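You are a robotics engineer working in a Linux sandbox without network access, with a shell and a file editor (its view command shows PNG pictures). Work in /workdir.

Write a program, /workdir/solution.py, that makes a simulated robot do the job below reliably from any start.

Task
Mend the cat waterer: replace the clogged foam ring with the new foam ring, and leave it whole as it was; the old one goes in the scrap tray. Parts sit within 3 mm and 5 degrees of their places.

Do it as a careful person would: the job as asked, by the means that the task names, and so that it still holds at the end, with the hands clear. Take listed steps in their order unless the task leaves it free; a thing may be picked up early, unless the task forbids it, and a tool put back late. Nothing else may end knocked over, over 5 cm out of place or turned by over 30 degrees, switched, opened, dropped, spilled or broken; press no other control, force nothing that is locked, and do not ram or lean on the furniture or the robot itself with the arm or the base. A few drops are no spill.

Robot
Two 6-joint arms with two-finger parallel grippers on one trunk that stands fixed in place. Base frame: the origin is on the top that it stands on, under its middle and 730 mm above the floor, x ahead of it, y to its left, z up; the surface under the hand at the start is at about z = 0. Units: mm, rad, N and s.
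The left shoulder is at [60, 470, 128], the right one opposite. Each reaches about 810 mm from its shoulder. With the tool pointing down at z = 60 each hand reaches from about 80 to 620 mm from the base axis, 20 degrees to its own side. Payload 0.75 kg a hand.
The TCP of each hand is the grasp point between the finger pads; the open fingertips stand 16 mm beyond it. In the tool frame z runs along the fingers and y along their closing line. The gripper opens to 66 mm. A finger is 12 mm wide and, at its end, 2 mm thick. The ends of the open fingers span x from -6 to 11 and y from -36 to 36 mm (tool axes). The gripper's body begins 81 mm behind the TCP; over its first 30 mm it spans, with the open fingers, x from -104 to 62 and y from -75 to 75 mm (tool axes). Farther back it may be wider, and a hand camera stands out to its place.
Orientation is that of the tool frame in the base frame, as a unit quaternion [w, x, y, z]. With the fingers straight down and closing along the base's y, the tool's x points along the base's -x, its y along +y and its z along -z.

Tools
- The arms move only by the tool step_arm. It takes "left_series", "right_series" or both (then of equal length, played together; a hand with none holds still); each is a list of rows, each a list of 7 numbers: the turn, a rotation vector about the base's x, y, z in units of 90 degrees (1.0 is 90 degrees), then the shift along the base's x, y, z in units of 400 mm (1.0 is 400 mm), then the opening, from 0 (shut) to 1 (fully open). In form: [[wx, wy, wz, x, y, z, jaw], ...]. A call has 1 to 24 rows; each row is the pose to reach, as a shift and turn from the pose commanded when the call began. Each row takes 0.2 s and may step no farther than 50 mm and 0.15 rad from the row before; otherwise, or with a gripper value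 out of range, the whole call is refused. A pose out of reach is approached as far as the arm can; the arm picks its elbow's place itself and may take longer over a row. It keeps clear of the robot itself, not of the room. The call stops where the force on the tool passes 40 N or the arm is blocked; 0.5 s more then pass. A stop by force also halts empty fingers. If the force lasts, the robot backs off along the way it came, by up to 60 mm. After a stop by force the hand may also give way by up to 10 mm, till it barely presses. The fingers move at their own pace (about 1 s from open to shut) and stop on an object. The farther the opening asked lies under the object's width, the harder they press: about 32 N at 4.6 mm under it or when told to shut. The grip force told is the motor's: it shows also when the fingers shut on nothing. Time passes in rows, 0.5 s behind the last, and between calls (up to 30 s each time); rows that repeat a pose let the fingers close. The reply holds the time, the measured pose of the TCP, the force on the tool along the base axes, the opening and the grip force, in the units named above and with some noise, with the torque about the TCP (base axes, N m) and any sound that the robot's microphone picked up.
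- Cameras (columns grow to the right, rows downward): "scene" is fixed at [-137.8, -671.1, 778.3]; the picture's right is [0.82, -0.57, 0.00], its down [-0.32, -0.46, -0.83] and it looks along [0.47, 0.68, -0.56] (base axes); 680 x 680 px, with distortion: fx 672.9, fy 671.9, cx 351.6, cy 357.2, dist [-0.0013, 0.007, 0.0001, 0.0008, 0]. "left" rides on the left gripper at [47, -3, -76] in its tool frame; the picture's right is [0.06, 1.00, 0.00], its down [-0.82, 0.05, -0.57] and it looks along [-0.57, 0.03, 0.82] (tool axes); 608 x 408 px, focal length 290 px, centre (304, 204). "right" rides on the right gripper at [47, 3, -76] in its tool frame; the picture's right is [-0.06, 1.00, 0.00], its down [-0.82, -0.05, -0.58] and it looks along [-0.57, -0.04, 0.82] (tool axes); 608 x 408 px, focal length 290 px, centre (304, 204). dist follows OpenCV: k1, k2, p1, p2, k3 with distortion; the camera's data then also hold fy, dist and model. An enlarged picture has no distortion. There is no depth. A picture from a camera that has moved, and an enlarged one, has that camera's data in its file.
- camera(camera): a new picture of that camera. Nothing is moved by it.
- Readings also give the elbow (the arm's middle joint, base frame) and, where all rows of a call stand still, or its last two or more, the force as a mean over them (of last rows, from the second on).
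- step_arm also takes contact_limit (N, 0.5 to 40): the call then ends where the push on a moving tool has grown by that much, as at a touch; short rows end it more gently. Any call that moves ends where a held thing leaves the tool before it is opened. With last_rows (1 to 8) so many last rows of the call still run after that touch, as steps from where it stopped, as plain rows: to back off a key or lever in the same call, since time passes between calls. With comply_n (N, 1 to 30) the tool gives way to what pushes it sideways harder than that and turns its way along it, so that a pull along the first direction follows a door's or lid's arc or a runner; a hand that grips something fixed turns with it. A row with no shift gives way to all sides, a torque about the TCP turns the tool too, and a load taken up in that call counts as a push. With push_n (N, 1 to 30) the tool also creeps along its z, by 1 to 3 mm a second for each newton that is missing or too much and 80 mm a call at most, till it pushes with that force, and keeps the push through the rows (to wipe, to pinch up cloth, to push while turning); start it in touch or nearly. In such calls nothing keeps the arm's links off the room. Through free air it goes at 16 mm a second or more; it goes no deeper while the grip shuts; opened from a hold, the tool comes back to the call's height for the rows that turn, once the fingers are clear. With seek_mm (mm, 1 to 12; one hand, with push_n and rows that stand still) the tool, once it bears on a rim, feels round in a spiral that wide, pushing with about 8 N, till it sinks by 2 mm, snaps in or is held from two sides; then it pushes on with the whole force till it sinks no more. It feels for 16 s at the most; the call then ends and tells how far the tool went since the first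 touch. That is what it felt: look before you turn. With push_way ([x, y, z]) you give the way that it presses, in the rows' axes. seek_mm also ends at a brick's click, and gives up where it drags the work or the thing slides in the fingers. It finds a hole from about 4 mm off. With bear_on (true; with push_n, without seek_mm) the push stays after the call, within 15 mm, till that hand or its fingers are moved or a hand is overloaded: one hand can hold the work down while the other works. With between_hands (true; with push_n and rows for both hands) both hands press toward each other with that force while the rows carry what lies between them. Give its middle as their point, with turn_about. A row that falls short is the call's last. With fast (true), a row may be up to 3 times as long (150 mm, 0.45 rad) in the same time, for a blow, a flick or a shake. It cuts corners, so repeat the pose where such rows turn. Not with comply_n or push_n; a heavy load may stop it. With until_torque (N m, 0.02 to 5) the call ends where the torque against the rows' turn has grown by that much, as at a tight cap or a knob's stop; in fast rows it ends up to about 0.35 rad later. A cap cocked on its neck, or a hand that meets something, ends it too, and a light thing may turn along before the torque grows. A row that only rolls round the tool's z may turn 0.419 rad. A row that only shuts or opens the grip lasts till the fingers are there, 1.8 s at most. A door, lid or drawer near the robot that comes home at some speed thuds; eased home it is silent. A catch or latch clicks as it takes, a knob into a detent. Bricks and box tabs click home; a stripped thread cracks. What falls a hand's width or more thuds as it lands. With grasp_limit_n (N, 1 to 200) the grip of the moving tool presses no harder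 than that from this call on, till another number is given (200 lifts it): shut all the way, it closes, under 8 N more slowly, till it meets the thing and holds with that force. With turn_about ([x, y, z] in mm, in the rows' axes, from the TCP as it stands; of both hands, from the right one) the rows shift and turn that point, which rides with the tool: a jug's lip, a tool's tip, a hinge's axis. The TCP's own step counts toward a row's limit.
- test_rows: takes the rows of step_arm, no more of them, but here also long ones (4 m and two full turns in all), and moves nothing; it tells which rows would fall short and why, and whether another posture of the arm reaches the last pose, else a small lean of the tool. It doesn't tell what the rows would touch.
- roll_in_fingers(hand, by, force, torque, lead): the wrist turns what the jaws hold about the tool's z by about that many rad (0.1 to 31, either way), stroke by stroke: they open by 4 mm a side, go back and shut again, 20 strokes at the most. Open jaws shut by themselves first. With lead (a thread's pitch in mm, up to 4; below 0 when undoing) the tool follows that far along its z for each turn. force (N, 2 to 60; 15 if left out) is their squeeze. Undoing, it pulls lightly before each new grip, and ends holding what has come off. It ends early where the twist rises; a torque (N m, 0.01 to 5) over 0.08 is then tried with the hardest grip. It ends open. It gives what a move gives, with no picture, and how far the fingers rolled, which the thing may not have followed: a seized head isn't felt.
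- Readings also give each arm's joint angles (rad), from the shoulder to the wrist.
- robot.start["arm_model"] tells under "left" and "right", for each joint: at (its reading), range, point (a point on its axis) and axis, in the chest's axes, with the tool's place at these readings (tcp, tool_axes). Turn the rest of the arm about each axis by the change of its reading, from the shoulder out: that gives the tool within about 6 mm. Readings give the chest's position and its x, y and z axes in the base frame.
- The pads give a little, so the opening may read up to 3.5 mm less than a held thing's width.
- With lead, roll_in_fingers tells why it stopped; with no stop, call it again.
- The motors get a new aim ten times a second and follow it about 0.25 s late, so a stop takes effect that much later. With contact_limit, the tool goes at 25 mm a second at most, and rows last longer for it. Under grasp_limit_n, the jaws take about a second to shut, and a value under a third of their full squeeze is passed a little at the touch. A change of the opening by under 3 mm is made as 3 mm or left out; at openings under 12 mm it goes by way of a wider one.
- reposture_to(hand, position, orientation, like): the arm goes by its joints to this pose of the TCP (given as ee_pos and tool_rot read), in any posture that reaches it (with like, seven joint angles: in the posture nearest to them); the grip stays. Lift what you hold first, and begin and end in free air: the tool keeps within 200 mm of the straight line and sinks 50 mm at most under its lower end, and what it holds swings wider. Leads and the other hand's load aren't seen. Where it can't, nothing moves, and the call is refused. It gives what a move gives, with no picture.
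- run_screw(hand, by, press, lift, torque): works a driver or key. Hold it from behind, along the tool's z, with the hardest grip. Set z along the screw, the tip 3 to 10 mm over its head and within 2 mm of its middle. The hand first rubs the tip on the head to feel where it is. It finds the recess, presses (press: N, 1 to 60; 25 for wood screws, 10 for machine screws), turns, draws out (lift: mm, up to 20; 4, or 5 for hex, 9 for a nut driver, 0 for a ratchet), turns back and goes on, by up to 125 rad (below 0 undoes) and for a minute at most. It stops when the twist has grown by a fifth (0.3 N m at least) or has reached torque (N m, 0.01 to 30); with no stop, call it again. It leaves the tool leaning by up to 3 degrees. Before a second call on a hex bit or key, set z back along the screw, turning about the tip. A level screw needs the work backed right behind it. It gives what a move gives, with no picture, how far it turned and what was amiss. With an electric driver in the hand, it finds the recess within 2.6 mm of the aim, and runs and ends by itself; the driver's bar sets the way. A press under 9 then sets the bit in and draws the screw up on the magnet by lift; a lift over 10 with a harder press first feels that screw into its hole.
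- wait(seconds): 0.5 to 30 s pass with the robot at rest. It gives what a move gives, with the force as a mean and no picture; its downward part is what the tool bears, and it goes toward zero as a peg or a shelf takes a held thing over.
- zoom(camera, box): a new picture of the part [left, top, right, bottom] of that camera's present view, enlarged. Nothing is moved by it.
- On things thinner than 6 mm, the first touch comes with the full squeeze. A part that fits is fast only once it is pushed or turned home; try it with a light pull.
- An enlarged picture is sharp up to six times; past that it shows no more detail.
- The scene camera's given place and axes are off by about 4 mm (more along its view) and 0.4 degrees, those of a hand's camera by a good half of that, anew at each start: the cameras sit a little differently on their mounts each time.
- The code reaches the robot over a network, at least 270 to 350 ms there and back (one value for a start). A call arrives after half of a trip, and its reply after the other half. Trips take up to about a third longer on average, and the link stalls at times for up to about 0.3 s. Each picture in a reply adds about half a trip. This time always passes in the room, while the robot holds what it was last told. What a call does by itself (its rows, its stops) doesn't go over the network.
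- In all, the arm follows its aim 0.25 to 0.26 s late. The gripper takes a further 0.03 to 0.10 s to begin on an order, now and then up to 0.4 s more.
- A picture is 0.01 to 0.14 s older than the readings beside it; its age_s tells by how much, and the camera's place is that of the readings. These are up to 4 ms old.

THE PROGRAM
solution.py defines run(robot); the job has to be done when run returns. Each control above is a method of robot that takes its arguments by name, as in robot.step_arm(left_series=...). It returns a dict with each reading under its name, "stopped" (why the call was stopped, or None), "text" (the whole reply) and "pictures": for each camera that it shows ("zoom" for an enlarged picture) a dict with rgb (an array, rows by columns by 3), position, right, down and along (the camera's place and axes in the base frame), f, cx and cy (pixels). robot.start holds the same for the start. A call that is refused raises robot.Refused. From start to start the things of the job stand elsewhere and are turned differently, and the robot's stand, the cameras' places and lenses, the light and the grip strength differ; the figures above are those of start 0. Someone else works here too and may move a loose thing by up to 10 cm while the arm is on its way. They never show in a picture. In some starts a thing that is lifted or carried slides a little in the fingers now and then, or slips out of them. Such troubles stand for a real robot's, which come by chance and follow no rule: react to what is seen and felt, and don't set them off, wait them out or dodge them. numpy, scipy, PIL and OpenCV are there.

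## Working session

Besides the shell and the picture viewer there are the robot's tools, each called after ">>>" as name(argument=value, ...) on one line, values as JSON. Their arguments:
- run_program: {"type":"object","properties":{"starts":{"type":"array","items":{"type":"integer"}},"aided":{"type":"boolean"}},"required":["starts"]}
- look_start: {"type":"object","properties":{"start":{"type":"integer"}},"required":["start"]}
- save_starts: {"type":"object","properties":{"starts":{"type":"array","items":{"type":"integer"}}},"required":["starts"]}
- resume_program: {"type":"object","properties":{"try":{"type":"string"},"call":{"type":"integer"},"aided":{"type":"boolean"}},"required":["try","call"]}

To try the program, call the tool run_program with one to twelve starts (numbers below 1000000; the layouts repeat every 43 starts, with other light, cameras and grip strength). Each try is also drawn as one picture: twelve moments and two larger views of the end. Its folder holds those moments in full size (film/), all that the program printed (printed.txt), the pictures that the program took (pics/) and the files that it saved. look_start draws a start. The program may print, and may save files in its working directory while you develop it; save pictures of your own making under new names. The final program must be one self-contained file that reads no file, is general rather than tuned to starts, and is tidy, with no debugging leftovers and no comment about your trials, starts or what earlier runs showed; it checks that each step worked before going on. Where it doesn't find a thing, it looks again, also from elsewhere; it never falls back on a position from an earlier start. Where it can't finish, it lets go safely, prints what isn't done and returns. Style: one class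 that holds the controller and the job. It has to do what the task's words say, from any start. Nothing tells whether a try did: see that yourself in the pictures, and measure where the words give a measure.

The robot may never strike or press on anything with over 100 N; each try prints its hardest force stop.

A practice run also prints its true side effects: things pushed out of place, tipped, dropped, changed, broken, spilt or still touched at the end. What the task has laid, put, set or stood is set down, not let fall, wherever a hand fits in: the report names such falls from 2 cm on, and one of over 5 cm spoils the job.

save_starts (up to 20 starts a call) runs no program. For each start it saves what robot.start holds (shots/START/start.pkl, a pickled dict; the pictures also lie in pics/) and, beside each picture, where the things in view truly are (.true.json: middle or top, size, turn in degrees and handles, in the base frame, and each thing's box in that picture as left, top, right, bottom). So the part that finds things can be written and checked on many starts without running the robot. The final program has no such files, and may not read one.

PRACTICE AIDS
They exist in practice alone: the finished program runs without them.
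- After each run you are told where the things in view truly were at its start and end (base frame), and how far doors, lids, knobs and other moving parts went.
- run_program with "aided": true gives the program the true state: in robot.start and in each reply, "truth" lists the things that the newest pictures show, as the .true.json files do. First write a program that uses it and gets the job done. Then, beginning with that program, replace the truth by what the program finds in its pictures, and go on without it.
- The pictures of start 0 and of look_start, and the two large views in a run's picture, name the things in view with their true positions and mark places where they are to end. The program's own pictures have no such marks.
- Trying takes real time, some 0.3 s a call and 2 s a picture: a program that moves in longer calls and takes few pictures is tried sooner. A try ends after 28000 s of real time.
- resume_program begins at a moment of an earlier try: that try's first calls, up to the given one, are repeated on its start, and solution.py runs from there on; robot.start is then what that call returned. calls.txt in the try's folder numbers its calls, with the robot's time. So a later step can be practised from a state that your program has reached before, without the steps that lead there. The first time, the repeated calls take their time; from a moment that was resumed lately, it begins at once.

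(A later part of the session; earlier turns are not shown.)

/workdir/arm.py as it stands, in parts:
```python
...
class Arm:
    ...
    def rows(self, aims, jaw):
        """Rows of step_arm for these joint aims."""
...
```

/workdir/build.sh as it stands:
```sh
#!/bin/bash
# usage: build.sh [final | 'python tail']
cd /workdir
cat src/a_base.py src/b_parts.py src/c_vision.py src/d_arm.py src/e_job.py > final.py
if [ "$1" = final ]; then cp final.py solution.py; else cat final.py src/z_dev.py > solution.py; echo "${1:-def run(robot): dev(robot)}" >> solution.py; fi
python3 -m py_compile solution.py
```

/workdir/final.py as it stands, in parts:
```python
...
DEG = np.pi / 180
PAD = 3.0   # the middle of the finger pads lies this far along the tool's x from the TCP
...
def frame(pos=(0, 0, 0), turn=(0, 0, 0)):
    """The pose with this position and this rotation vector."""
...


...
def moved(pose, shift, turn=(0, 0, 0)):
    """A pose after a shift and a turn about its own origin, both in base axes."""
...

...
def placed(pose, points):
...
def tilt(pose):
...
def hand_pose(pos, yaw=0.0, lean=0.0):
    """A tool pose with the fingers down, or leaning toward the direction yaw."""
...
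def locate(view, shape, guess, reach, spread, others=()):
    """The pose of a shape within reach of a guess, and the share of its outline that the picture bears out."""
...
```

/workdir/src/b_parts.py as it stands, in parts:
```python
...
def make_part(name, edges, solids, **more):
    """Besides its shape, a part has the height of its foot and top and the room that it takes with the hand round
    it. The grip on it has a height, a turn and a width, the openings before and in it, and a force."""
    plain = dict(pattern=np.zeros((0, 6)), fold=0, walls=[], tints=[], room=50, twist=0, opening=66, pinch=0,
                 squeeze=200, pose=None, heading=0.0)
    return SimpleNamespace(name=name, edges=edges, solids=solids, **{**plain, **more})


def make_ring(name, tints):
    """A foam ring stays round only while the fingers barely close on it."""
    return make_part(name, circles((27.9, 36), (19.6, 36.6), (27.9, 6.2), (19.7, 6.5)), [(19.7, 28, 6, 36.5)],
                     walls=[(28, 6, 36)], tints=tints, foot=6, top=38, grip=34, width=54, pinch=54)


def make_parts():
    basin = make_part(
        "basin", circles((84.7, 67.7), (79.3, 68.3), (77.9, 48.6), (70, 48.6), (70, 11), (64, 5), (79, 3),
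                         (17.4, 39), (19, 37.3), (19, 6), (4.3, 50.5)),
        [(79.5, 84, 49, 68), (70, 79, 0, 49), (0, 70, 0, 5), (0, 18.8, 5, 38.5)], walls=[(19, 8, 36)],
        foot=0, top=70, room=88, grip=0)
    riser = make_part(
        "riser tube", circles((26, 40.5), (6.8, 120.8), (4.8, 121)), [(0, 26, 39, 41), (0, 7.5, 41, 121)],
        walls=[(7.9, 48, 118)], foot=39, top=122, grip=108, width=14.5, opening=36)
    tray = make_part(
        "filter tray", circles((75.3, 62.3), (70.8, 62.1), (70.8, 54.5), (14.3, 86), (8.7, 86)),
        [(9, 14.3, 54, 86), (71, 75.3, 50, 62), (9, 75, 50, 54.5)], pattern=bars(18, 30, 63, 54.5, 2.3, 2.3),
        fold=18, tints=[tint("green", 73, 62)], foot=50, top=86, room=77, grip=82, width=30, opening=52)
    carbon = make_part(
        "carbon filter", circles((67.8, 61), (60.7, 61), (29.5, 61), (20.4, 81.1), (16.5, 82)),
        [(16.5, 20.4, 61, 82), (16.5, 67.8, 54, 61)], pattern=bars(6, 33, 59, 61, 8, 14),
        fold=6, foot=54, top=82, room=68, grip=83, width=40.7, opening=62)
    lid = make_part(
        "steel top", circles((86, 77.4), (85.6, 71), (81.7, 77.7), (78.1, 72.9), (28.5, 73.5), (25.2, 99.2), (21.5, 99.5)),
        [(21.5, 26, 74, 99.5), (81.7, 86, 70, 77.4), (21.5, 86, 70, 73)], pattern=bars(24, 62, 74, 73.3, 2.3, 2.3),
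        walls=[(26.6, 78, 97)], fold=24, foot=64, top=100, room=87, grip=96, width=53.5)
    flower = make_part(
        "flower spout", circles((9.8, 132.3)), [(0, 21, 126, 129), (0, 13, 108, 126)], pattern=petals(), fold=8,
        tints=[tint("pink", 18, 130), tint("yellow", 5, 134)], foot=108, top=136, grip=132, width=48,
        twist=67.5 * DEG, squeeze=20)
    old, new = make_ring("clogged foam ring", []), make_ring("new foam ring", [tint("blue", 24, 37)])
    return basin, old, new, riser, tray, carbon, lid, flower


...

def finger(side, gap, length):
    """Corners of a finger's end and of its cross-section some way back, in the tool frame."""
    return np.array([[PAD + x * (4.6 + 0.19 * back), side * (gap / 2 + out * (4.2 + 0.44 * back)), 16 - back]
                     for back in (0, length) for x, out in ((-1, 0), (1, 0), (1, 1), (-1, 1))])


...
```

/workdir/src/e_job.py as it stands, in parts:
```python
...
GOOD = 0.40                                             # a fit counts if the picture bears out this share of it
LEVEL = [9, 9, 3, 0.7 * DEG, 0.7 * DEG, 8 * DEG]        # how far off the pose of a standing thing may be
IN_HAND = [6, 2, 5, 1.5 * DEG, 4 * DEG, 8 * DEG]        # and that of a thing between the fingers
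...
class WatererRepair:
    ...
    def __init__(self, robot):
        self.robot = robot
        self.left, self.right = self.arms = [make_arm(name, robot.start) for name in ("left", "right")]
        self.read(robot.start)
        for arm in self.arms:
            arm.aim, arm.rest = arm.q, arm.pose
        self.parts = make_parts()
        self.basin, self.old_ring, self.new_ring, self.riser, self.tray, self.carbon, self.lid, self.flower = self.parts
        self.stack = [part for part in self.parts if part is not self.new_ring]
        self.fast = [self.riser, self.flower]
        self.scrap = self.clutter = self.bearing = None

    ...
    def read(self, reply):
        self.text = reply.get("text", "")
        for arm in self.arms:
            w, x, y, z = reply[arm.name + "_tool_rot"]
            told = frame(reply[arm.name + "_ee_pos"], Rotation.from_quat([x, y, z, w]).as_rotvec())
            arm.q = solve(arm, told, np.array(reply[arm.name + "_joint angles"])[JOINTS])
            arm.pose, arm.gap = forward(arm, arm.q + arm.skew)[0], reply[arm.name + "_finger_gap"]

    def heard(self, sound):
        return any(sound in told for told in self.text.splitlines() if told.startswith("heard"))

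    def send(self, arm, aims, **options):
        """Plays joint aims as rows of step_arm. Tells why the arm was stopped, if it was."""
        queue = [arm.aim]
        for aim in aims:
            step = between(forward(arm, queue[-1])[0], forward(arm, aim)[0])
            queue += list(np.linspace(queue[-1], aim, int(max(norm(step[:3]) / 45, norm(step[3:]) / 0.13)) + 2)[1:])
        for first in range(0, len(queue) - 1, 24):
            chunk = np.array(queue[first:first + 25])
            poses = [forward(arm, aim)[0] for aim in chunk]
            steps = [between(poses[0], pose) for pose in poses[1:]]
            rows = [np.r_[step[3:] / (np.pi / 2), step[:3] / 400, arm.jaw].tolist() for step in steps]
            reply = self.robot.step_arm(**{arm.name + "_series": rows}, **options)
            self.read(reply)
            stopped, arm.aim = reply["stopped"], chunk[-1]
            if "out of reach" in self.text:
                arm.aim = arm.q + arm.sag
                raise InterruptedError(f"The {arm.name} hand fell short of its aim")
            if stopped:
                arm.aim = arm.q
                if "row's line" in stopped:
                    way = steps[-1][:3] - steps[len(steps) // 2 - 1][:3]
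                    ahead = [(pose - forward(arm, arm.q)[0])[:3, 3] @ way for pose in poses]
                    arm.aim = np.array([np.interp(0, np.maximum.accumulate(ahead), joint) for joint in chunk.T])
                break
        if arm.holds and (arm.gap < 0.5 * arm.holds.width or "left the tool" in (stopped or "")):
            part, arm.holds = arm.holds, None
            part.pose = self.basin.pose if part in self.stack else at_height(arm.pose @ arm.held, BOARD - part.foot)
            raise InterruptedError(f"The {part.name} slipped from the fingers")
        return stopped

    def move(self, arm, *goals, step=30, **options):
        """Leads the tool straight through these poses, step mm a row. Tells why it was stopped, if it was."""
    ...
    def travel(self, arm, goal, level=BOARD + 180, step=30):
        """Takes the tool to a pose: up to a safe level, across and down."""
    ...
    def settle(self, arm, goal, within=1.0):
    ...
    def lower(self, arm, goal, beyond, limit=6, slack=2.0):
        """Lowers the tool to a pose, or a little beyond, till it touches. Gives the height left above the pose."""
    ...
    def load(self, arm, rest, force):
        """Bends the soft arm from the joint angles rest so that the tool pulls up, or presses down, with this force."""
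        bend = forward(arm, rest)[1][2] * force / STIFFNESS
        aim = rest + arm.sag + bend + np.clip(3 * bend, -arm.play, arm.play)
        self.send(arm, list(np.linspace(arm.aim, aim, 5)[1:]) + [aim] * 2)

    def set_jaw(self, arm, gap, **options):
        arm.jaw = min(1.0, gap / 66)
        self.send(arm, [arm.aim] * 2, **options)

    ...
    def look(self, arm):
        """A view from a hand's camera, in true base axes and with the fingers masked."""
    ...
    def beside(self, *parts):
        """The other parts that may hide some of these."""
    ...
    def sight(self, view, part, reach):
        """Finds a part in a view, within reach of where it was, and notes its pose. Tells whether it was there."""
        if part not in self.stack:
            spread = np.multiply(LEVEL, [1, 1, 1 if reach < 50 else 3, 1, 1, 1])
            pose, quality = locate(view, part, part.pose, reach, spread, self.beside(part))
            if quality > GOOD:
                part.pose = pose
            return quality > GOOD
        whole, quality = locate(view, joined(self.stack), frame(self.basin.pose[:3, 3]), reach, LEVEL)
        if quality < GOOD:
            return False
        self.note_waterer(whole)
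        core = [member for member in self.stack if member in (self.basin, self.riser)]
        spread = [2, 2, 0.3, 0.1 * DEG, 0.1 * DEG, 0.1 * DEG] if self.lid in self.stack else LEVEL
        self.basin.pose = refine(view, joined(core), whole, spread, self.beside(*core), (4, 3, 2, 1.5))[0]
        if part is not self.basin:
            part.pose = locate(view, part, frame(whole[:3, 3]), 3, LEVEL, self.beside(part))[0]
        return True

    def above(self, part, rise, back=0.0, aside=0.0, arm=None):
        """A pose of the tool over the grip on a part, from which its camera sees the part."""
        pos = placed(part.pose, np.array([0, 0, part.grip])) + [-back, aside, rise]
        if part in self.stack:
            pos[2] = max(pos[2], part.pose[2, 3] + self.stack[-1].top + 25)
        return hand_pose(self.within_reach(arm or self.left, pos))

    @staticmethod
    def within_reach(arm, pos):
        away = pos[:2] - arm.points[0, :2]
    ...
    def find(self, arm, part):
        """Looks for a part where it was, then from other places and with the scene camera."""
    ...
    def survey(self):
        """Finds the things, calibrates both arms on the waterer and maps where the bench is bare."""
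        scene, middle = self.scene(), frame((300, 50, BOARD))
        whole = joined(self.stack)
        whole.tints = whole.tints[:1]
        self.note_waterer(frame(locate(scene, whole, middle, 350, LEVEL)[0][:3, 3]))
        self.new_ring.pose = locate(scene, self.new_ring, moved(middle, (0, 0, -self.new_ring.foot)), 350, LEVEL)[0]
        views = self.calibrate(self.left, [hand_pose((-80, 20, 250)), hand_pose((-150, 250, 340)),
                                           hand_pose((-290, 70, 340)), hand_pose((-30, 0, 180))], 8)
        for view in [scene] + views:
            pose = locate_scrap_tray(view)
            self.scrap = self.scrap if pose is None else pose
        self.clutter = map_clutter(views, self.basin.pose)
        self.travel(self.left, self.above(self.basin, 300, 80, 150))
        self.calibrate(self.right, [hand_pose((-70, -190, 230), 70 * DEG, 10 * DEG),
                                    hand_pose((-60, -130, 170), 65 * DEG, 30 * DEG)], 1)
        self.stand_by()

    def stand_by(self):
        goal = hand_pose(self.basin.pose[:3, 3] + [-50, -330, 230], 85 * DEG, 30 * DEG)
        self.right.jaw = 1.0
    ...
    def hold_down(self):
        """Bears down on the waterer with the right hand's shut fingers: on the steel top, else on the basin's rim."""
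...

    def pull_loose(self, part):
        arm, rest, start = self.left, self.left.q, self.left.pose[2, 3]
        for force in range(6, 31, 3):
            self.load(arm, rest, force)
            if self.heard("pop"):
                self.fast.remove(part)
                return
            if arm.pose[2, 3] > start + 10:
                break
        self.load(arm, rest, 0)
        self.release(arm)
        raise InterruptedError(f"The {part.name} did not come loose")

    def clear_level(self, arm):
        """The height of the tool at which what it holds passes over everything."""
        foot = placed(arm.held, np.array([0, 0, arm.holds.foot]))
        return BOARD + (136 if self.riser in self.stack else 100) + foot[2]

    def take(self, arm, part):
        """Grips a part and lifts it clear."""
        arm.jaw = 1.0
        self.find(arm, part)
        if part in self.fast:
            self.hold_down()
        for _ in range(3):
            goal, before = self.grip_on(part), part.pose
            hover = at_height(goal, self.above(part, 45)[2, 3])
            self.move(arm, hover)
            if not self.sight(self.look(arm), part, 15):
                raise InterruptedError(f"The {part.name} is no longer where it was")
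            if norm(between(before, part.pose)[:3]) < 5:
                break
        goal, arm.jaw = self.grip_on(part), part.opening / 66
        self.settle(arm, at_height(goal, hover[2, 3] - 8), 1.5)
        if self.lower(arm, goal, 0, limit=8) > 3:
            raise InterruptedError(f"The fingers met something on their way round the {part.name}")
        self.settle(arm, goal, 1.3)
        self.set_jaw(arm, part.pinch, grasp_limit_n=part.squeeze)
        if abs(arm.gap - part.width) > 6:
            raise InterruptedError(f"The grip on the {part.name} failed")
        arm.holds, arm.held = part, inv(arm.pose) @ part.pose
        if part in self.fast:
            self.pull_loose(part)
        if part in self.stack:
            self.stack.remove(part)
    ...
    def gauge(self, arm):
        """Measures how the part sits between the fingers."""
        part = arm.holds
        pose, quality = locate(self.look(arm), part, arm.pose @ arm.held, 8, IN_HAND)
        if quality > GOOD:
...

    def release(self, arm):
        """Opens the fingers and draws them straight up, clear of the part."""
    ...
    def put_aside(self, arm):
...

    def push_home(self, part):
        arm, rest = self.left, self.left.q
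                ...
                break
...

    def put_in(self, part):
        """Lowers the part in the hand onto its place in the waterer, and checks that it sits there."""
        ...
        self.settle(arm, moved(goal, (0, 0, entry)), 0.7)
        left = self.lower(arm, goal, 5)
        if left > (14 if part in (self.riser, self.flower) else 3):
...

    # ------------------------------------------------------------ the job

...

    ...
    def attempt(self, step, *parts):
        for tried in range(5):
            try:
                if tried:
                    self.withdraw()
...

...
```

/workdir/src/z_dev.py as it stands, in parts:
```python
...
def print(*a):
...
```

```bash
cd /workdir && cat > f3.py <<'E'
import pickle,numpy as np,sys
np.set_printoptions(precision=1,suppress=True,linewidth=200)
L=pickle.load(open(f'runs/{sys.argv[1]}/log.pkl','rb'))
for rng in sys.argv[2:]:
    a,b=map(int,rng.split('-'))
    for n in range(a,b+1):
        name,kw,r=L[n]
        if name!='step_arm': continue
        h='left' if 'left_series' in kw else 'right'; rows=np.array(kw[h+'_series'])
        print(n,h[0],len(rows),rows[-1,3:6]*400,rows[-1,:3]*90,np.array(r[h+'_ee_pos']),np.array(r[h+'_force']),'t',r['time'],(r['stopped'] or '')[:200],[l for l in r['text'].split('\n') if not l.startswith(('left_','right_','time','chest','stopped')) and 'allow' not in l])
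    print()
E
python3 f3.py 023_start17 223-231 309-317 20-21 28-31
```

```text
223 l 1 [ -1.    1.9 -25.8] [ 2.2  2.2 -0.6] [362.8 150.8 140.3] [ 0.1 -0.5  0.4] t 433.0  []
224 l 7 [ -0.2  -0.1 -24.1] [ 0.  -0.1  0.5] [362.9 150.9 122.8] [-1.   0.2 -1.6] t 435.4 stopped in row 7 (left hand): the force on the tool changed by as much as was asked; the commanded pose now lies on the row's line, as far along as the tool got []
225 l 6 [ -2.6   3.9 -26. ] [1.8 1.3 0.3] [362.7 150.3 120.3] [ 1.4 -1.4 26.7] t 437.4  ['heard: snap']
226 l 6 [-1.   1.1 -5.3] [ 0.6  0.5 -0. ] [362.8 150.2 119. ] [-0.4 -0.6 23.3] t 439.5  []
227 l 6 [-1.   1.2 -5.3] [ 0.6  0.5 -0. ] [362.9 150.3 117.6] [-0.3 -1.1 27.2] t 441.6  []
228 l 6 [-1.1  1.2 -5.2] [ 0.6  0.5 -0. ] [362.9 150.3 117.6] [-0.3 -2.2 25.5] t 443.7  []
229 l 6 [-1.1  1.3 -5.2] [ 0.6  0.5 -0. ] [362.5 150.6 115.4] [ 2.2 -4.9 28.3] t 445.8  []
230 l 6 [-1.2  1.3 -5.2] [ 0.6  0.5 -0. ] [361.9 150.3 110.1] [ 1.6 -4.9 28.3] t 447.9  []
231 l 6 [  7.4 -11.2  38.3] [-5.2 -4.9  0.4] [362.1 150.3 110.2] [-0.7  1.3  9. ] t 450.0  []

309 l 1 [ 3.3 -3.7 -5.9] [ 0.4 -1.  -3.7] [360.6 154.9 166.2] [-2.5  2.6 -1.3] t 594.1  []
310 l 8 [ -3.6   4.4 -31.8] [0.9 0.9 0.1] [359.  155.9 144.6] [-0.3 -0.3 -7.9] t 596.8 stopped in row 8 (left hand): the force on the tool changed by as much as was asked; the commanded pose now lies on the row's line, as far along as the tool got ['heard: snap']
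311 l 6 [ -3.1   4.  -22.4] [1.7 1.5 0. ] [358.5 156.1 144.4] [ 2.6 -1.6 22.2] t 598.9  []
312 l 6 [-0.7  0.8 -5.2] [ 0.6  0.5 -0. ] [358.3 156.2 143.9] [ 2.  -2.1 23.5] t 601.0  []
313 l 6 [-0.7  0.9 -5.2] [ 0.6  0.5 -0. ] [358.2 156.3 143.5] [ 1.  -2.2 22.5] t 603.1  []
314 l 6 [-0.8  0.9 -5.1] [ 0.6  0.5 -0. ] [358.5 156.4 143. ] [ 2.1 -4.5 24.4] t 605.2  []
315 l 6 [-0.8  1.  -5.1] [ 0.6  0.5 -0. ] [358.5 158.6 127.8] [ 3.1 -3.6 22.6] t 607.3  []
316 l 6 [-0.9  1.  -5.1] [ 0.6  0.5 -0. ] [358.4 158.6 127.7] [ 2.9 -3.4 27.6] t 609.4  []
317 l 6 [ 6.2 -5.9 34.6] [-4.  -3.8  0. ] [358.5 158.7 128. ] [ 0.2 -1.5  4.6] t 611.4  []

20 r 6 [ -4.2  -9.7 -59.5] [-4.8  2.3  0.1] [371.8  81.5 106. ] [ 0.5  1.3 21.4] t 39.9  []
21 l 13 [ 43.9  10.3 -44.6] [ 4.   2.7 67.6] [358.1 159.4 189.6] [-0.6  1.2  0.4] t 43.4  []

28 r 6 [ 4.9 12.4 73.9] [ 7.1 -2.9  0.3] [370.2  83.9 111.6] [-1.1 -2.1 -2. ] t 56.7  []
29 r 5 [ 0.1  2.  40.1] [ 2.  -1.6  0.4] [371.   86.5 138.7] [-1.1 -0.8 -2.5] t 58.6  []
30 r 12 [ -66.8 -278.3   88.8] [-38.8   4.2  -5.6] [ 309.  -186.2  255.1] [3.  1.9 2.1] t 61.9  []
31 l 12 [-133.5  -85.5 -128.4] [3.  3.4 1.9] [225.9  67.9  67.3] [0.5 0.  1.5] t 65.2  []
```

```bash
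cd /workdir && python3 - <<'E'
s=open('src/b_parts.py').read()
s=s.replace('''it. The grip on it has a height, a turn and a width, the openings before and in it, and a force."""''','''it. The grip on it has a height, a turn, a width, and the openings asked before and in it."""''')
s=s.replace("opening=66, pinch=0,\n                 squeeze=200, pose=None","opening=66, pinch=0,\n                 pose=None")
s=s.replace("width=48,\n        twist=67.5 * DEG, squeeze=20)","width=50,\n        twist=67.5 * DEG)").replace("pinch=54)","pinch=54.4)")
s=s.replace('''def finger(side''','''def squashed(ring, gap):
    narrow = min(1, gap / 55.6)
    return make_part(ring.name, ring.edges * [1, narrow, 1, 1, narrow, 1], ring.solids, tints=ring.tints)


def finger(side''')
open('src/b_parts.py','w').write(s)
s=open('src/e_job.py').read()
s=s.replace('''        self.text = reply.get("text", "")
''','''        self.sounds += "".join(told for told in reply.get("text", "").splitlines() if told.startswith("heard"))
''')
s=s.replace('''        self.robot = robot
''','''        self.robot, self.sounds = robot, ""
''')
a=s.index("    def heard("); b=s.index("    def send(")
s=s[:a]+s[b:]
s=s.replace('if "out of reach" in self.text:','if "out of reach" in reply["text"]:')
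s=s.replace("self.fast = [self.riser, self.flower]","self.push_fits = [self.riser, self.flower]")
s=s.replace('''        if part is not self.basin:
            part.pose = locate(view, part, frame(whole[:3, 3]), 3, LEVEL, self.beside(part))[0]
        return True
''','''        if part is not self.basin:
            part.pose, quality = locate(view, part, frame(whole[:3, 3]), 3, LEVEL, self.beside(part))
        return quality > GOOD
''')
a=s.index("    def pull_loose("); b=s.index("    def clear_level(")
s=s[:a]+'''    def pull_loose(self, part):
        """Pulls harder and harder till the hand rises, and checks that the part has come along."""
        arm, rest, start = self.left, self.left.q, self.left.pose[2, 3]
        for force in range(6, 43, 6):
            if self.load(arm, rest, force) or arm.pose[2, 3] > start + 14:
                break
        if arm.pose[2, 3] < start + 14 or not self.gauge(arm):
            self.load(arm, arm.q, 0)
            self.release(arm)
            raise InterruptedError(f"The {part.name} did not come loose")

'''+s[b:]
s=s.replace("        self.send(arm, list(np.linspace(arm.aim, aim, 5)[1:]) + [aim] * 2)","        return self.send(arm, list(np.linspace(arm.aim, aim, 5)[1:]) + [aim] * 2)")
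s=s.replace('''        if part in self.fast:
            self.hold_down()''','''        fast = part in self.stack and part in self.push_fits
        if fast:
            self.hold_down()''').replace('''        if part in self.fast:
            self.pull_loose(part)''','''        if fast:
            self.pull_loose(part)''')
s=s.replace("self.set_jaw(arm, part.pinch, grasp_limit_n=part.squeeze)","self.set_jaw(arm, part.pinch)")
s=s.replace('''    def set_jaw(self, arm, gap, **options):
        arm.jaw = min(1.0, gap / 66)
        self.send(arm, [arm.aim] * 2, **options)''','''    def set_jaw(self, arm, gap):
        arm.jaw = min(1.0, gap / 66)
        self.send(arm, [arm.aim] * 2)''')
s=s.replace('''        part = arm.holds
        pose, quality = locate(self.look(arm), part, arm.pose @ arm.held, 8, IN_HAND)''','''        shape = squashed(arm.holds, arm.gap) if arm.holds.pinch else arm.holds
        pose, quality = locate(self.look(arm), shape, arm.pose @ arm.held, 8, IN_HAND)''')
a=s.index("    def push_home("); b=s.index("    def put_in(")
s=s[:a]+'''    def push_home(self, most):
        """Presses down harder and harder, till a snap is heard or the fingers slide."""
        arm, rest, start = self.left, self.left.q, self.left.pose[2, 3]
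        for force in range(6, most + 1, 6):
            if "snap" in self.sounds or arm.pose[2, 3] < start - 8 or self.load(arm, rest, -force):
                break
        if arm.q is not rest:
            self.load(arm, arm.q, 0)

    def press(self, part):
        """Presses a part onto its seat with the fingertips on its top."""
        arm = self.left
        goal = self.basin.pose @ hand_pose((PAD, 0, part.top + 16))
        goal[:2, 3] += placed(part.pose, np.array([0, 0, part.top]))[:2] - placed(self.basin.pose, np.array([0, 0, part.top]))[:2]
        arm.jaw = 0.0 if part in self.push_fits else (part.width - 10) / 66
        self.travel(arm, moved(goal, (0, 0, 35)))
        self.settle(arm, moved(goal, (0, 0, 25)), 1.5)
        self.lower(arm, goal, 4)
        if part in self.push_fits:
            self.push_home(42)
        self.move(arm, moved(goal, (0, 0, 40)), step=10)
        arm.jaw = 1.0

    def sits(self, part):
        """Looks whether a part of the waterer is in its place."""
        self.find(self.left, part)
        middle = frame((0, 0, (part.foot + part.top) / 2))
        off = inv(self.basin.pose @ middle) @ part.pose @ middle
        return norm(off[:2, 3]) < 2.6 and off[2, 3] < 2.6 and tilt(off) < 3 * DEG

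'''+s[b:]
a=s.index("        left = self.lower(arm, goal, 5)"); b=s.index("    # ------------------------------------------------------------ the job")
s=s[:a]+'''        self.sounds = ""
        left = self.lower(arm, goal, 6, slack=4)
        if left > (8 if part in self.push_fits or part.pinch else 4):
            raise InterruptedError(f"The {part.name} caught {left:.0f} mm above its place")
        if part in self.push_fits:
            self.push_home(24)
        self.stack.append(part)
        self.release(arm)
        for pressed in False, True:
            if self.sits(part) and (part not in self.push_fits or "snap" in self.sounds):
                return
            if not pressed:
                self.press(part)
        raise InterruptedError(f"The {part.name} is not in its place")

'''+s[b:]
s=s.replace('''        for arm in self.arms:
            if arm.holds:
                self.put_aside(arm)
        if norm(part''','''        if part in self.stack:
            self.take(self.left, part)
        for arm in self.arms:
            if arm.holds:
                self.put_aside(arm)
        if norm(part''')
s=s.replace('''        self.stand_by()
        self.find(self.left, self.stack[-1])
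''','''        self.stand_by()
        if part is self.new_ring or self.troubled:
            self.find(self.left, self.stack[-1])
''')
s=s.replace('''        for tried in range(5):
            try:
                if tried:''','''        for self.troubled in range(5):
            try:
                if self.troubled:''')
open('src/e_job.py','w').write(s)
E
./build.sh; cat > st.sh <<'E'
#!/bin/bash
# summary of the runs with this prefix
for d in /workdir/runs/$1*; do echo "== $(basename $d) $(grep -c . $d/calls.txt) calls"; grep -B1 '^!!' $d/trace.txt | grep -v '^--' | grep -v -B1 '^!! calls' | sed 's/take_off\///; s/put_on\///; s/; the commanded.*//; s/  */ /g' | cut -c1-150; done
E
chmod +x st.sh
```

```text
(no output)
```

>>> run_program(starts=[0,1,2,3,4,5,6,7], aided=true)

```text
start 0: the program ran to its end; ended at 264 s after 138 calls; force stops 0; side effects: fo foam old is still touched; picture: runs/024_start0/film.png
truly, at the start (base frame, mm): new foam ring middle [234.0, -57.0, 25.0], turned 121.0 degrees; filter tray middle [360.0, 150.0, 77.0], turned -90.0 degrees; carbon filter middle [360.0, 150.0, 77.0], turned -90.0 degrees; steel top middle [360.0, 150.0, 91.0], turned -90.0 degrees; riser tube middle [360.0, 150.0, 90.0], turned -90.0 degrees; flower spout middle [360.0, 150.0, 131.0], turned -90.0 degrees; scrap top [310.0, 420.0, 13.0], turned -90.0 degrees; red shorts middle [304.0, -429.0, 34.0], its own corners (two of the hem, then the upper outer ends) [[258.0, -419.0, 1.0], [267.0, -548.0, 1.0], [371.0, -547.0, 5.0], [397.0, -399.0, 2.0]], the middle of its top edge [324.0, -505.0, 1.0], 18% lying open; scrap tray middle [310.0, 420.0, 22.0], turned -90.0 degrees; waterer basin middle [360.0, 150.0, 44.0], turned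 -90.0 degrees; grey project board middle [360.0, 150.0, 5.0], turned -90.0 degrees; address label middle [240.0, 660.0, 77.0], turned -90.0 degrees
truly, at the end (base frame, mm): new foam ring middle [234.0, -57.0, 25.0], turned 121.0 degrees; filter tray middle [228.0, 278.0, 27.0], turned -91.0 degrees; carbon filter middle [560.0, 609.0, 20.0], turned -90.0 degrees; steel top middle [460.0, 327.0, 27.0], turned -90.0 degrees; cordless pump middle [360.0, 150.0, 38.0], turned -90.0 degrees; riser tube middle [88.0, 239.0, 42.0], turned -87.0 degrees; flower spout middle [122.0, 121.0, 14.0], turned -90.0 degrees; clogged foam ring middle [319.0, 421.0, 63.0], turned -91.0 degrees; scrap top [310.0, 420.0, 13.0], turned -90.0 degrees; scrap tray middle [310.0, 420.0, 22.0], turned -90.0 degrees; label feeder middle [266.0, 660.0, 40.0], turned -90.0 degrees; address label middle [240.0, 660.0, 77.0], turned -90.0 degrees; waterer basin middle [360.0, 150.0, 44.0], turned -90.0 degrees; grey project board middle [360.0, 150.0, 5.0], turned -90.0 degrees; toy fish middle [97.0, 615.0, 13.0], turned -5.0 degrees; red shorts middle [304.0, -429.0, 34.0], its own corners (two of the hem, then the upper outer ends) [[258.0, -419.0, 1.0], [267.0, -548.0, 1.0], [371.0, -547.0, 5.0], [397.0, -399.0, 2.0]], the middle of its top edge [324.0, -505.0, 1.0], 18% lying open
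truly, parts that move: small brown carton right top flap turns from 90 (shut) to 0 (open) degrees: -0 at the start, -0 to -0 on the way, -0 at the end
                                        ^^^^^^^^
AttributeError: 'types.SimpleNamespace' object has no attribute 'foot'

calls 138 time 263.6

start 1: the program ran to its end; ended at 257 s after 139 calls; force stops 0; side effects: fo foam old is still touched; picture: runs/024_start1/film.png
truly, at the start (base frame, mm): new foam ring middle [261.0, -11.0, 25.0], turned -179.0 degrees; filter tray middle [360.0, 200.0, 77.0], turned -90.0 degrees; carbon filter middle [360.0, 200.0, 77.0], turned -90.0 degrees; steel top middle [360.0, 200.0, 91.0], turned -90.0 degrees; riser tube middle [360.0, 200.0, 90.0], turned -90.0 degrees; flower spout middle [360.0, 200.0, 131.0], turned -90.0 degrees; scrap top [310.0, 470.0, 13.0], turned -90.0 degrees; red shorts middle [304.0, -379.0, 34.0], its own corners (two of the hem, then the upper outer ends) [[258.0, -369.0, 1.0], [267.0, -498.0, 1.0], [371.0, -497.0, 5.0], [397.0, -349.0, 2.0]], the middle of its top edge [324.0, -455.0, 1.0], 18% lying open; scrap tray middle [310.0, 470.0, 22.0], turned -90.0 degrees; waterer basin middle [360.0, 200.0, 44.0], turned -90.0 degrees; grey project board middle [360.0, 200.0, 5.0], turned -90.0 degrees; address label middle [240.0, 710.0, 77.0], turned -90.0 degrees
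truly, at the end (base frame, mm): new foam ring middle [261.0, -11.0, 25.0], turned -179.0 degrees; filter tray middle [224.0, 322.0, 27.0], turned -89.0 degrees; carbon filter middle [101.0, 217.0, 14.0], turned -89.0 degrees; steel top middle [454.0, 375.0, 27.0], turned -91.0 degrees; cordless pump middle [361.0, 199.0, 38.0], turned -91.0 degrees; riser tube middle [116.0, 77.0, 42.0], turned -91.0 degrees; flower spout middle [233.0, 114.0, 23.0], turned -90.0 degrees; clogged foam ring middle [314.0, 473.0, 68.0], turned -91.0 degrees; scrap top [310.0, 470.0, 13.0], turned -90.0 degrees; scrap tray middle [310.0, 470.0, 22.0], turned -90.0 degrees; label feeder middle [266.0, 710.0, 40.0], turned -90.0 degrees; address label middle [240.0, 710.0, 77.0], turned -90.0 degrees; waterer basin middle [361.0, 199.0, 44.0], turned -91.0 degrees; grey project board middle [360.0, 200.0, 5.0], turned -90.0 degrees; toy fish middle [97.0, 665.0, 13.0], turned -5.0 degrees; red shorts middle [304.0, -379.0, 34.0], its own corners (two of the hem, then the upper outer ends) [[258.0, -369.0, 1.0], [267.0, -498.0, 1.0], [371.0, -497.0, 5.0], [397.0, -349.0, 2.0]], the middle of its top edge [324.0, -455.0, 1.0], 18% lying open
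The left hand's camera did not see the waterer well.
                                        ^^^^^^^^
AttributeError: 'types.SimpleNamespace' object has no attribute 'foot'

calls 139 time 256.2

start 2: the program ran to its end; ended at 257 s after 139 calls; force stops 0; side effects: fo foam old is still touched; picture: runs/024_start2/film.png
truly, at the start (base frame, mm): new foam ring middle [229.0, -66.0, 25.0], turned 131.0 degrees; filter tray middle [360.0, 150.0, 77.0], turned -90.0 degrees; carbon filter middle [360.0, 150.0, 77.0], turned -90.0 degrees; steel top middle [360.0, 150.0, 91.0], turned -90.0 degrees; riser tube middle [360.0, 150.0, 90.0], turned -90.0 degrees; flower spout middle [360.0, 150.0, 131.0], turned -90.0 degrees; scrap top [310.0, 420.0, 13.0], turned -90.0 degrees; scrap tray middle [310.0, 420.0, 22.0], turned -90.0 degrees; red shorts middle [304.0, -429.0, 34.0], its own corners (two of the hem, then the upper outer ends) [[258.0, -419.0, 1.0], [267.0, -548.0, 1.0], [371.0, -547.0, 5.0], [397.0, -399.0, 2.0]], the middle of its top edge [324.0, -505.0, 1.0], 18% lying open; waterer basin middle [360.0, 150.0, 44.0], turned -90.0 degrees; grey project board middle [360.0, 150.0, 5.0], turned -90.0 degrees; address label middle [240.0, 660.0, 77.0], turned -90.0 degrees; label feeder middle [266.0, 660.0, 40.0], turned -90.0 degrees; cat waterer leaflet middle [657.0, 150.0, 133.0], turned -90.0 degrees
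truly, at the end (base frame, mm): new foam ring middle [229.0, -66.0, 25.0], turned 131.0 degrees; filter tray middle [97.0, 196.0, 18.0], turned -91.0 degrees; carbon filter middle [245.0, 278.0, 23.0], turned -90.0 degrees; steel top middle [455.0, 327.0, 27.0], turned -90.0 degrees; cordless pump middle [360.0, 152.0, 38.0], turned -91.0 degrees; riser tube middle [482.0, 481.0, 51.0], turned -90.0 degrees; flower spout middle [233.0, 61.0, 23.0], turned -90.0 degrees; clogged foam ring middle [317.0, 426.0, 67.0], turned -92.0 degrees; scrap top [310.0, 420.0, 13.0], turned -90.0 degrees; scrap tray middle [310.0, 420.0, 22.0], turned -90.0 degrees; label feeder middle [266.0, 660.0, 40.0], turned -90.0 degrees; address label middle [240.0, 660.0, 77.0], turned -90.0 degrees; waterer basin middle [360.0, 152.0, 44.0], turned -91.0 degrees; grey project board middle [360.0, 150.0, 5.0], turned -90.0 degrees; toy fish middle [97.0, 615.0, 13.0], turned -5.0 degrees; red shorts middle [304.0, -429.0, 34.0], its own corners (two of the hem, then the upper outer ends) [[258.0, -419.0, 1.0], [267.0, -548.0, 1.0], [371.0, -547.0, 5.0], [397.0, -399.0, 2.0]], the middle of its top edge [324.0, -505.0, 1.0], 18% lying open
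                                        ^^^^^^^^
AttributeError: 'types.SimpleNamespace' object has no attribute 'foot'

calls 139 time 256.7

start 3: the program ran to its end; ended at 253 s after 134 calls; force stops 0; side effects: fo foam old is still touched; picture: runs/024_start3/film.png
truly, at the start (base frame, mm): new foam ring middle [230.0, -92.0, 25.0], turned 138.0 degrees; filter tray middle [360.0, 150.0, 77.0], turned -90.0 degrees; carbon filter middle [360.0, 150.0, 77.0], turned -90.0 degrees; steel top middle [360.0, 150.0, 91.0], turned -90.0 degrees; riser tube middle [360.0, 150.0, 90.0], turned -90.0 degrees; flower spout middle [360.0, 150.0, 131.0], turned -90.0 degrees; scrap top [310.0, 420.0, 13.0], turned -90.0 degrees; red shorts middle [304.0, -429.0, 34.0], its own corners (two of the hem, then the upper outer ends) [[258.0, -419.0, 1.0], [267.0, -548.0, 1.0], [371.0, -547.0, 5.0], [397.0, -399.0, 2.0]], the middle of its top edge [324.0, -505.0, 1.0], 18% lying open; waterer basin middle [360.0, 150.0, 44.0], turned -90.0 degrees; scrap tray middle [310.0, 420.0, 22.0], turned -90.0 degrees; grey project board middle [360.0, 150.0, 5.0], turned -90.0 degrees; address label middle [240.0, 660.0, 77.0], turned -90.0 degrees
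truly, at the end (base frame, mm): new foam ring middle [230.0, -92.0, 25.0], turned 138.0 degrees; filter tray middle [98.0, 181.0, 18.0], turned -89.0 degrees; carbon filter middle [242.0, 278.0, 23.0], turned -90.0 degrees; steel top middle [456.0, 323.0, 27.0], turned -90.0 degrees; cordless pump middle [359.0, 153.0, 38.0], turned -90.0 degrees; riser tube middle [440.0, 478.0, 51.0], turned -92.0 degrees; flower spout middle [263.0, 24.0, 23.0], turned -90.0 degrees; clogged foam ring middle [313.0, 422.0, 63.0], turned -92.0 degrees; scrap top [310.0, 420.0, 13.0], turned -90.0 degrees; scrap tray middle [310.0, 420.0, 22.0], turned -90.0 degrees; label feeder middle [266.0, 660.0, 40.0], turned -90.0 degrees; address label middle [240.0, 660.0, 77.0], turned -90.0 degrees; waterer basin middle [359.0, 153.0, 44.0], turned -90.0 degrees; grey project board middle [360.0, 150.0, 5.0], turned -90.0 degrees; toy fish middle [97.0, 615.0, 13.0], turned -5.0 degrees; red shorts middle [304.0, -429.0, 34.0], its own corners (two of the hem, then the upper outer ends) [[258.0, -419.0, 1.0], [267.0, -548.0, 1.0], [371.0, -547.0, 5.0], [397.0, -399.0, 2.0]], the middle of its top edge [324.0, -505.0, 1.0], 18% lying open
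                                        ^^^^^^^^
AttributeError: 'types.SimpleNamespace' object has no attribute 'foot'

calls 134 time 252.0

start 4: the program ran to its end; ended at 249 s after 130 calls; force stops 0; side effects: fo foam old is still touched; picture: runs/024_start4/film.png
truly, at the start (base frame, mm): new foam ring middle [247.0, 18.0, 25.0], turned 178.0 degrees; filter tray middle [360.0, 150.0, 77.0], turned -90.0 degrees; carbon filter middle [360.0, 150.0, 77.0], turned -90.0 degrees; steel top middle [360.0, 150.0, 91.0], turned -90.0 degrees; riser tube middle [360.0, 150.0, 90.0], turned -90.0 degrees; flower spout middle [360.0, 150.0, 131.0], turned -90.0 degrees; scrap top [310.0, 420.0, 13.0], turned -90.0 degrees; scrap tray middle [310.0, 420.0, 22.0], turned -90.0 degrees; red shorts middle [304.0, -429.0, 34.0], its own corners (two of the hem, then the upper outer ends) [[258.0, -419.0, 1.0], [267.0, -548.0, 1.0], [371.0, -547.0, 5.0], [397.0, -399.0, 2.0]], the middle of its top edge [324.0, -505.0, 1.0], 18% lying open; waterer basin middle [360.0, 150.0, 44.0], turned -90.0 degrees; grey project board middle [360.0, 150.0, 5.0], turned -90.0 degrees; address label middle [240.0, 660.0, 77.0], turned -90.0 degrees; label feeder middle [266.0, 660.0, 40.0], turned -90.0 degrees; cat waterer leaflet middle [657.0, 150.0, 133.0], turned -90.0 degrees; toy fish middle [97.0, 615.0, 13.0], turned -5.0 degrees
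truly, at the end (base frame, mm): new foam ring middle [247.0, 18.0, 25.0], turned 178.0 degrees; filter tray middle [98.0, 187.0, 18.0], turned -91.0 degrees; carbon filter middle [242.0, 274.0, 23.0], turned -90.0 degrees; steel top middle [461.0, 328.0, 27.0], turned -90.0 degrees; cordless pump middle [360.0, 149.0, 38.0], turned -90.0 degrees; riser tube middle [124.0, 47.0, 42.0], turned -91.0 degrees; flower spout middle [433.0, 484.0, 23.0], turned -90.0 degrees; clogged foam ring middle [307.0, 418.0, 66.0], turned -90.0 degrees; scrap top [310.0, 420.0, 13.0], turned -90.0 degrees; scrap tray middle [310.0, 420.0, 22.0], turned -90.0 degrees; label feeder middle [266.0, 660.0, 40.0], turned -90.0 degrees; address label middle [240.0, 660.0, 77.0], turned -90.0 degrees; waterer basin middle [360.0, 149.0, 44.0], turned -90.0 degrees; grey project board middle [360.0, 150.0, 5.0], turned -90.0 degrees; toy fish middle [97.0, 615.0, 13.0], turned -5.0 degrees; red shorts middle [304.0, -429.0, 34.0], its own corners (two of the hem, then the upper outer ends) [[258.0, -419.0, 1.0], [267.0, -548.0, 1.0], [371.0, -547.0, 5.0], [397.0, -399.0, 2.0]], the middle of its top edge [324.0, -505.0, 1.0], 18% lying open
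                                        ^^^^^^^^
AttributeError: 'types.SimpleNamespace' object has no attribute 'foot'

calls 130 time 248.3

start 5: the program ran to its end; ended at 259 s after 138 calls; force stops 0; side effects: fo foam old is still touched; picture: runs/024_start5/film.png
truly, at the start (base frame, mm): new foam ring middle [232.0, -107.0, 25.0], turned 72.0 degrees; filter tray middle [360.0, 150.0, 77.0], turned -90.0 degrees; carbon filter middle [360.0, 150.0, 77.0], turned -90.0 degrees; steel top middle [360.0, 150.0, 91.0], turned -90.0 degrees; riser tube middle [360.0, 150.0, 90.0], turned -90.0 degrees; flower spout middle [360.0, 150.0, 131.0], turned -90.0 degrees; scrap top [310.0, 420.0, 13.0], turned -90.0 degrees; scrap tray middle [310.0, 420.0, 22.0], turned -90.0 degrees; red shorts middle [304.0, -429.0, 34.0], its own corners (two of the hem, then the upper outer ends) [[258.0, -419.0, 1.0], [267.0, -548.0, 1.0], [371.0, -547.0, 5.0], [397.0, -399.0, 2.0]], the middle of its top edge [324.0, -505.0, 1.0], 18% lying open; waterer basin middle [360.0, 150.0, 44.0], turned -90.0 degrees; grey project board middle [360.0, 150.0, 5.0], turned -90.0 degrees; address label middle [240.0, 660.0, 77.0], turned -90.0 degrees; label feeder middle [266.0, 660.0, 40.0], turned -90.0 degrees; cat waterer leaflet middle [657.0, 150.0, 133.0], turned -90.0 degrees; toy fish middle [97.0, 615.0, 13.0], turned -5.0 degrees
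truly, at the end (base frame, mm): new foam ring middle [232.0, -107.0, 25.0], turned 72.0 degrees; filter tray middle [97.0, 214.0, 18.0], turned -90.0 degrees; carbon filter middle [247.0, 279.0, 23.0], turned -91.0 degrees; steel top middle [455.0, 318.0, 27.0], turned -90.0 degrees; cordless pump middle [361.0, 150.0, 38.0], turned -90.0 degrees; riser tube middle [128.0, 71.0, 42.0], turned -90.0 degrees; flower spout middle [265.0, 14.0, 23.0], turned -91.0 degrees; clogged foam ring middle [307.0, 420.0, 67.0], turned -90.0 degrees; scrap top [310.0, 420.0, 13.0], turned -90.0 degrees; scrap tray middle [310.0, 420.0, 22.0], turned -90.0 degrees; label feeder middle [266.0, 660.0, 40.0], turned -90.0 degrees; address label middle [240.0, 660.0, 77.0], turned -90.0 degrees; waterer basin middle [361.0, 150.0, 44.0], turned -90.0 degrees; grey project board middle [360.0, 150.0, 5.0], turned -90.0 degrees; toy fish middle [97.0, 615.0, 13.0], turned -5.0 degrees; red shorts middle [304.0, -429.0, 34.0], its own corners (two of the hem, then the upper outer ends) [[258.0, -419.0, 1.0], [267.0, -548.0, 1.0], [371.0, -547.0, 5.0], [397.0, -399.0, 2.0]], the middle of its top edge [324.0, -505.0, 1.0], 18% lying open
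                                        ^^^^^^^^
AttributeError: 'types.SimpleNamespace' object has no attribute 'foot'

calls 138 time 257.9

start 6: the program ran to its end; ended at 93 s after 60 calls; force stops 0; side effects: none; picture: runs/024_start6/film.png
truly, at the start (base frame, mm): new foam ring middle [287.0, -36.0, 25.0], turned 100.0 degrees; filter tray middle [360.0, 200.0, 77.0], turned -90.0 degrees; carbon filter middle [360.0, 200.0, 77.0], turned -90.0 degrees; steel top middle [360.0, 200.0, 91.0], turned -90.0 degrees; riser tube middle [360.0, 200.0, 90.0], turned -90.0 degrees; flower spout middle [360.0, 200.0, 131.0], turned -90.0 degrees; scrap top [310.0, 470.0, 13.0], turned -90.0 degrees; red shorts middle [304.0, -379.0, 34.0], its own corners (two of the hem, then the upper outer ends) [[258.0, -369.0, 1.0], [267.0, -498.0, 1.0], [371.0, -497.0, 5.0], [397.0, -349.0, 2.0]], the middle of its top edge [324.0, -455.0, 1.0], 18% lying open; waterer basin middle [360.0, 200.0, 44.0], turned -90.0 degrees; scrap tray middle [310.0, 470.0, 22.0], turned -90.0 degrees; grey project board middle [360.0, 200.0, 5.0], turned -90.0 degrees
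truly, at the end (base frame, mm): new foam ring middle [287.0, -36.0, 25.0], turned 100.0 degrees; filter tray middle [360.0, 200.0, 77.0], turned -90.0 degrees; steel top middle [360.0, 200.0, 91.0], turned -90.0 degrees; riser tube middle [360.0, 200.0, 90.0], turned -90.0 degrees; flower spout middle [360.0, 200.0, 131.0], turned -90.0 degrees; scrap top [310.0, 470.0, 13.0], turned -90.0 degrees; waterer basin middle [360.0, 200.0, 44.0], turned -90.0 degrees; grey project board middle [360.0, 200.0, 5.0], turned -90.0 degrees; address label middle [240.0, 710.0, 77.0], turned -90.0 degrees; toy fish middle [97.0, 665.0, 13.0], turned -5.0 degrees; cat waterer leaflet middle [657.0, 200.0, 133.0], turned -90.0 degrees; treat box middle [98.0, 755.0, 18.0], turned -87.0 degrees; label feeder middle [266.0, 710.0, 40.0], turned -90.0 degrees; scrap tray middle [310.0, 470.0, 22.0], turned -90.0 degrees
The right hand's camera did not see the waterer well.
The left hand fell short of its aim.
The left hand fell short of its aim.
The right hand's camera did not see the waterer well.
The left hand fell short of its aim.
ine 941, in attempt
    raise RuntimeError("a step failed again and again")
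RuntimeError: a step failed again and again

calls 60 time 93.2

start 7: the program ran to its end; ended at 246 s after 129 calls; force stops 0; side effects: fo foam old is still touched; picture: runs/024_start7/film.png
truly, at the start (base frame, mm): new foam ring middle [245.0, -12.0, 25.0], turned -108.0 degrees; filter tray middle [360.0, 150.0, 77.0], turned -90.0 degrees; carbon filter middle [360.0, 150.0, 77.0], turned -90.0 degrees; steel top middle [360.0, 150.0, 91.0], turned -90.0 degrees; riser tube middle [360.0, 150.0, 90.0], turned -90.0 degrees; flower spout middle [360.0, 150.0, 131.0], turned -90.0 degrees; scrap top [310.0, 420.0, 13.0], turned -90.0 degrees; red shorts middle [304.0, -429.0, 34.0], its own corners (two of the hem, then the upper outer ends) [[258.0, -419.0, 1.0], [267.0, -548.0, 1.0], [371.0, -547.0, 5.0], [397.0, -399.0, 2.0]], the middle of its top edge [324.0, -505.0, 1.0], 18% lying open; scrap tray middle [310.0, 420.0, 22.0], turned -90.0 degrees; waterer basin middle [360.0, 150.0, 44.0], turned -90.0 degrees; grey project board middle [360.0, 150.0, 5.0], turned -90.0 degrees; address label middle [240.0, 660.0, 77.0], turned -90.0 degrees; label feeder middle [266.0, 660.0, 40.0], turned -90.0 degrees; toy fish middle [97.0, 615.0, 13.0], turned -5.0 degrees
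truly, at the end (base frame, mm): new foam ring middle [245.0, -12.0, 25.0], turned -108.0 degrees; filter tray middle [98.0, 200.0, 18.0], turned -92.0 degrees; carbon filter middle [242.0, 279.0, 23.0], turned -89.0 degrees; steel top middle [461.0, 329.0, 27.0], turned -89.0 degrees; cordless pump middle [360.0, 150.0, 38.0], turned -90.0 degrees; riser tube middle [126.0, 56.0, 42.0], turned -91.0 degrees; flower spout middle [488.0, 487.0, 23.0], turned -90.0 degrees; clogged foam ring middle [313.0, 423.0, 69.0], turned -91.0 degrees; scrap top [310.0, 420.0, 13.0], turned -90.0 degrees; scrap tray middle [310.0, 420.0, 22.0], turned -90.0 degrees; label feeder middle [266.0, 660.0, 40.0], turned -90.0 degrees; address label middle [240.0, 660.0, 77.0], turned -90.0 degrees; waterer basin middle [360.0, 150.0, 44.0], turned -90.0 degrees; grey project board middle [360.0, 150.0, 5.0], turned -90.0 degrees; toy fish middle [97.0, 615.0, 13.0], turned -5.0 degrees; red shorts middle [304.0, -429.0, 34.0], its own corners (two of the hem, then the upper outer ends) [[258.0, -419.0, 1.0], [267.0, -548.0, 1.0], [371.0, -547.0, 5.0], [397.0, -399.0, 2.0]], the middle of its top edge [324.0, -505.0, 1.0], 18% lying open
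                                        ^^^^^^^^
AttributeError: 'types.SimpleNamespace' object has no attribute 'foot'

calls 129 time 245.8
```

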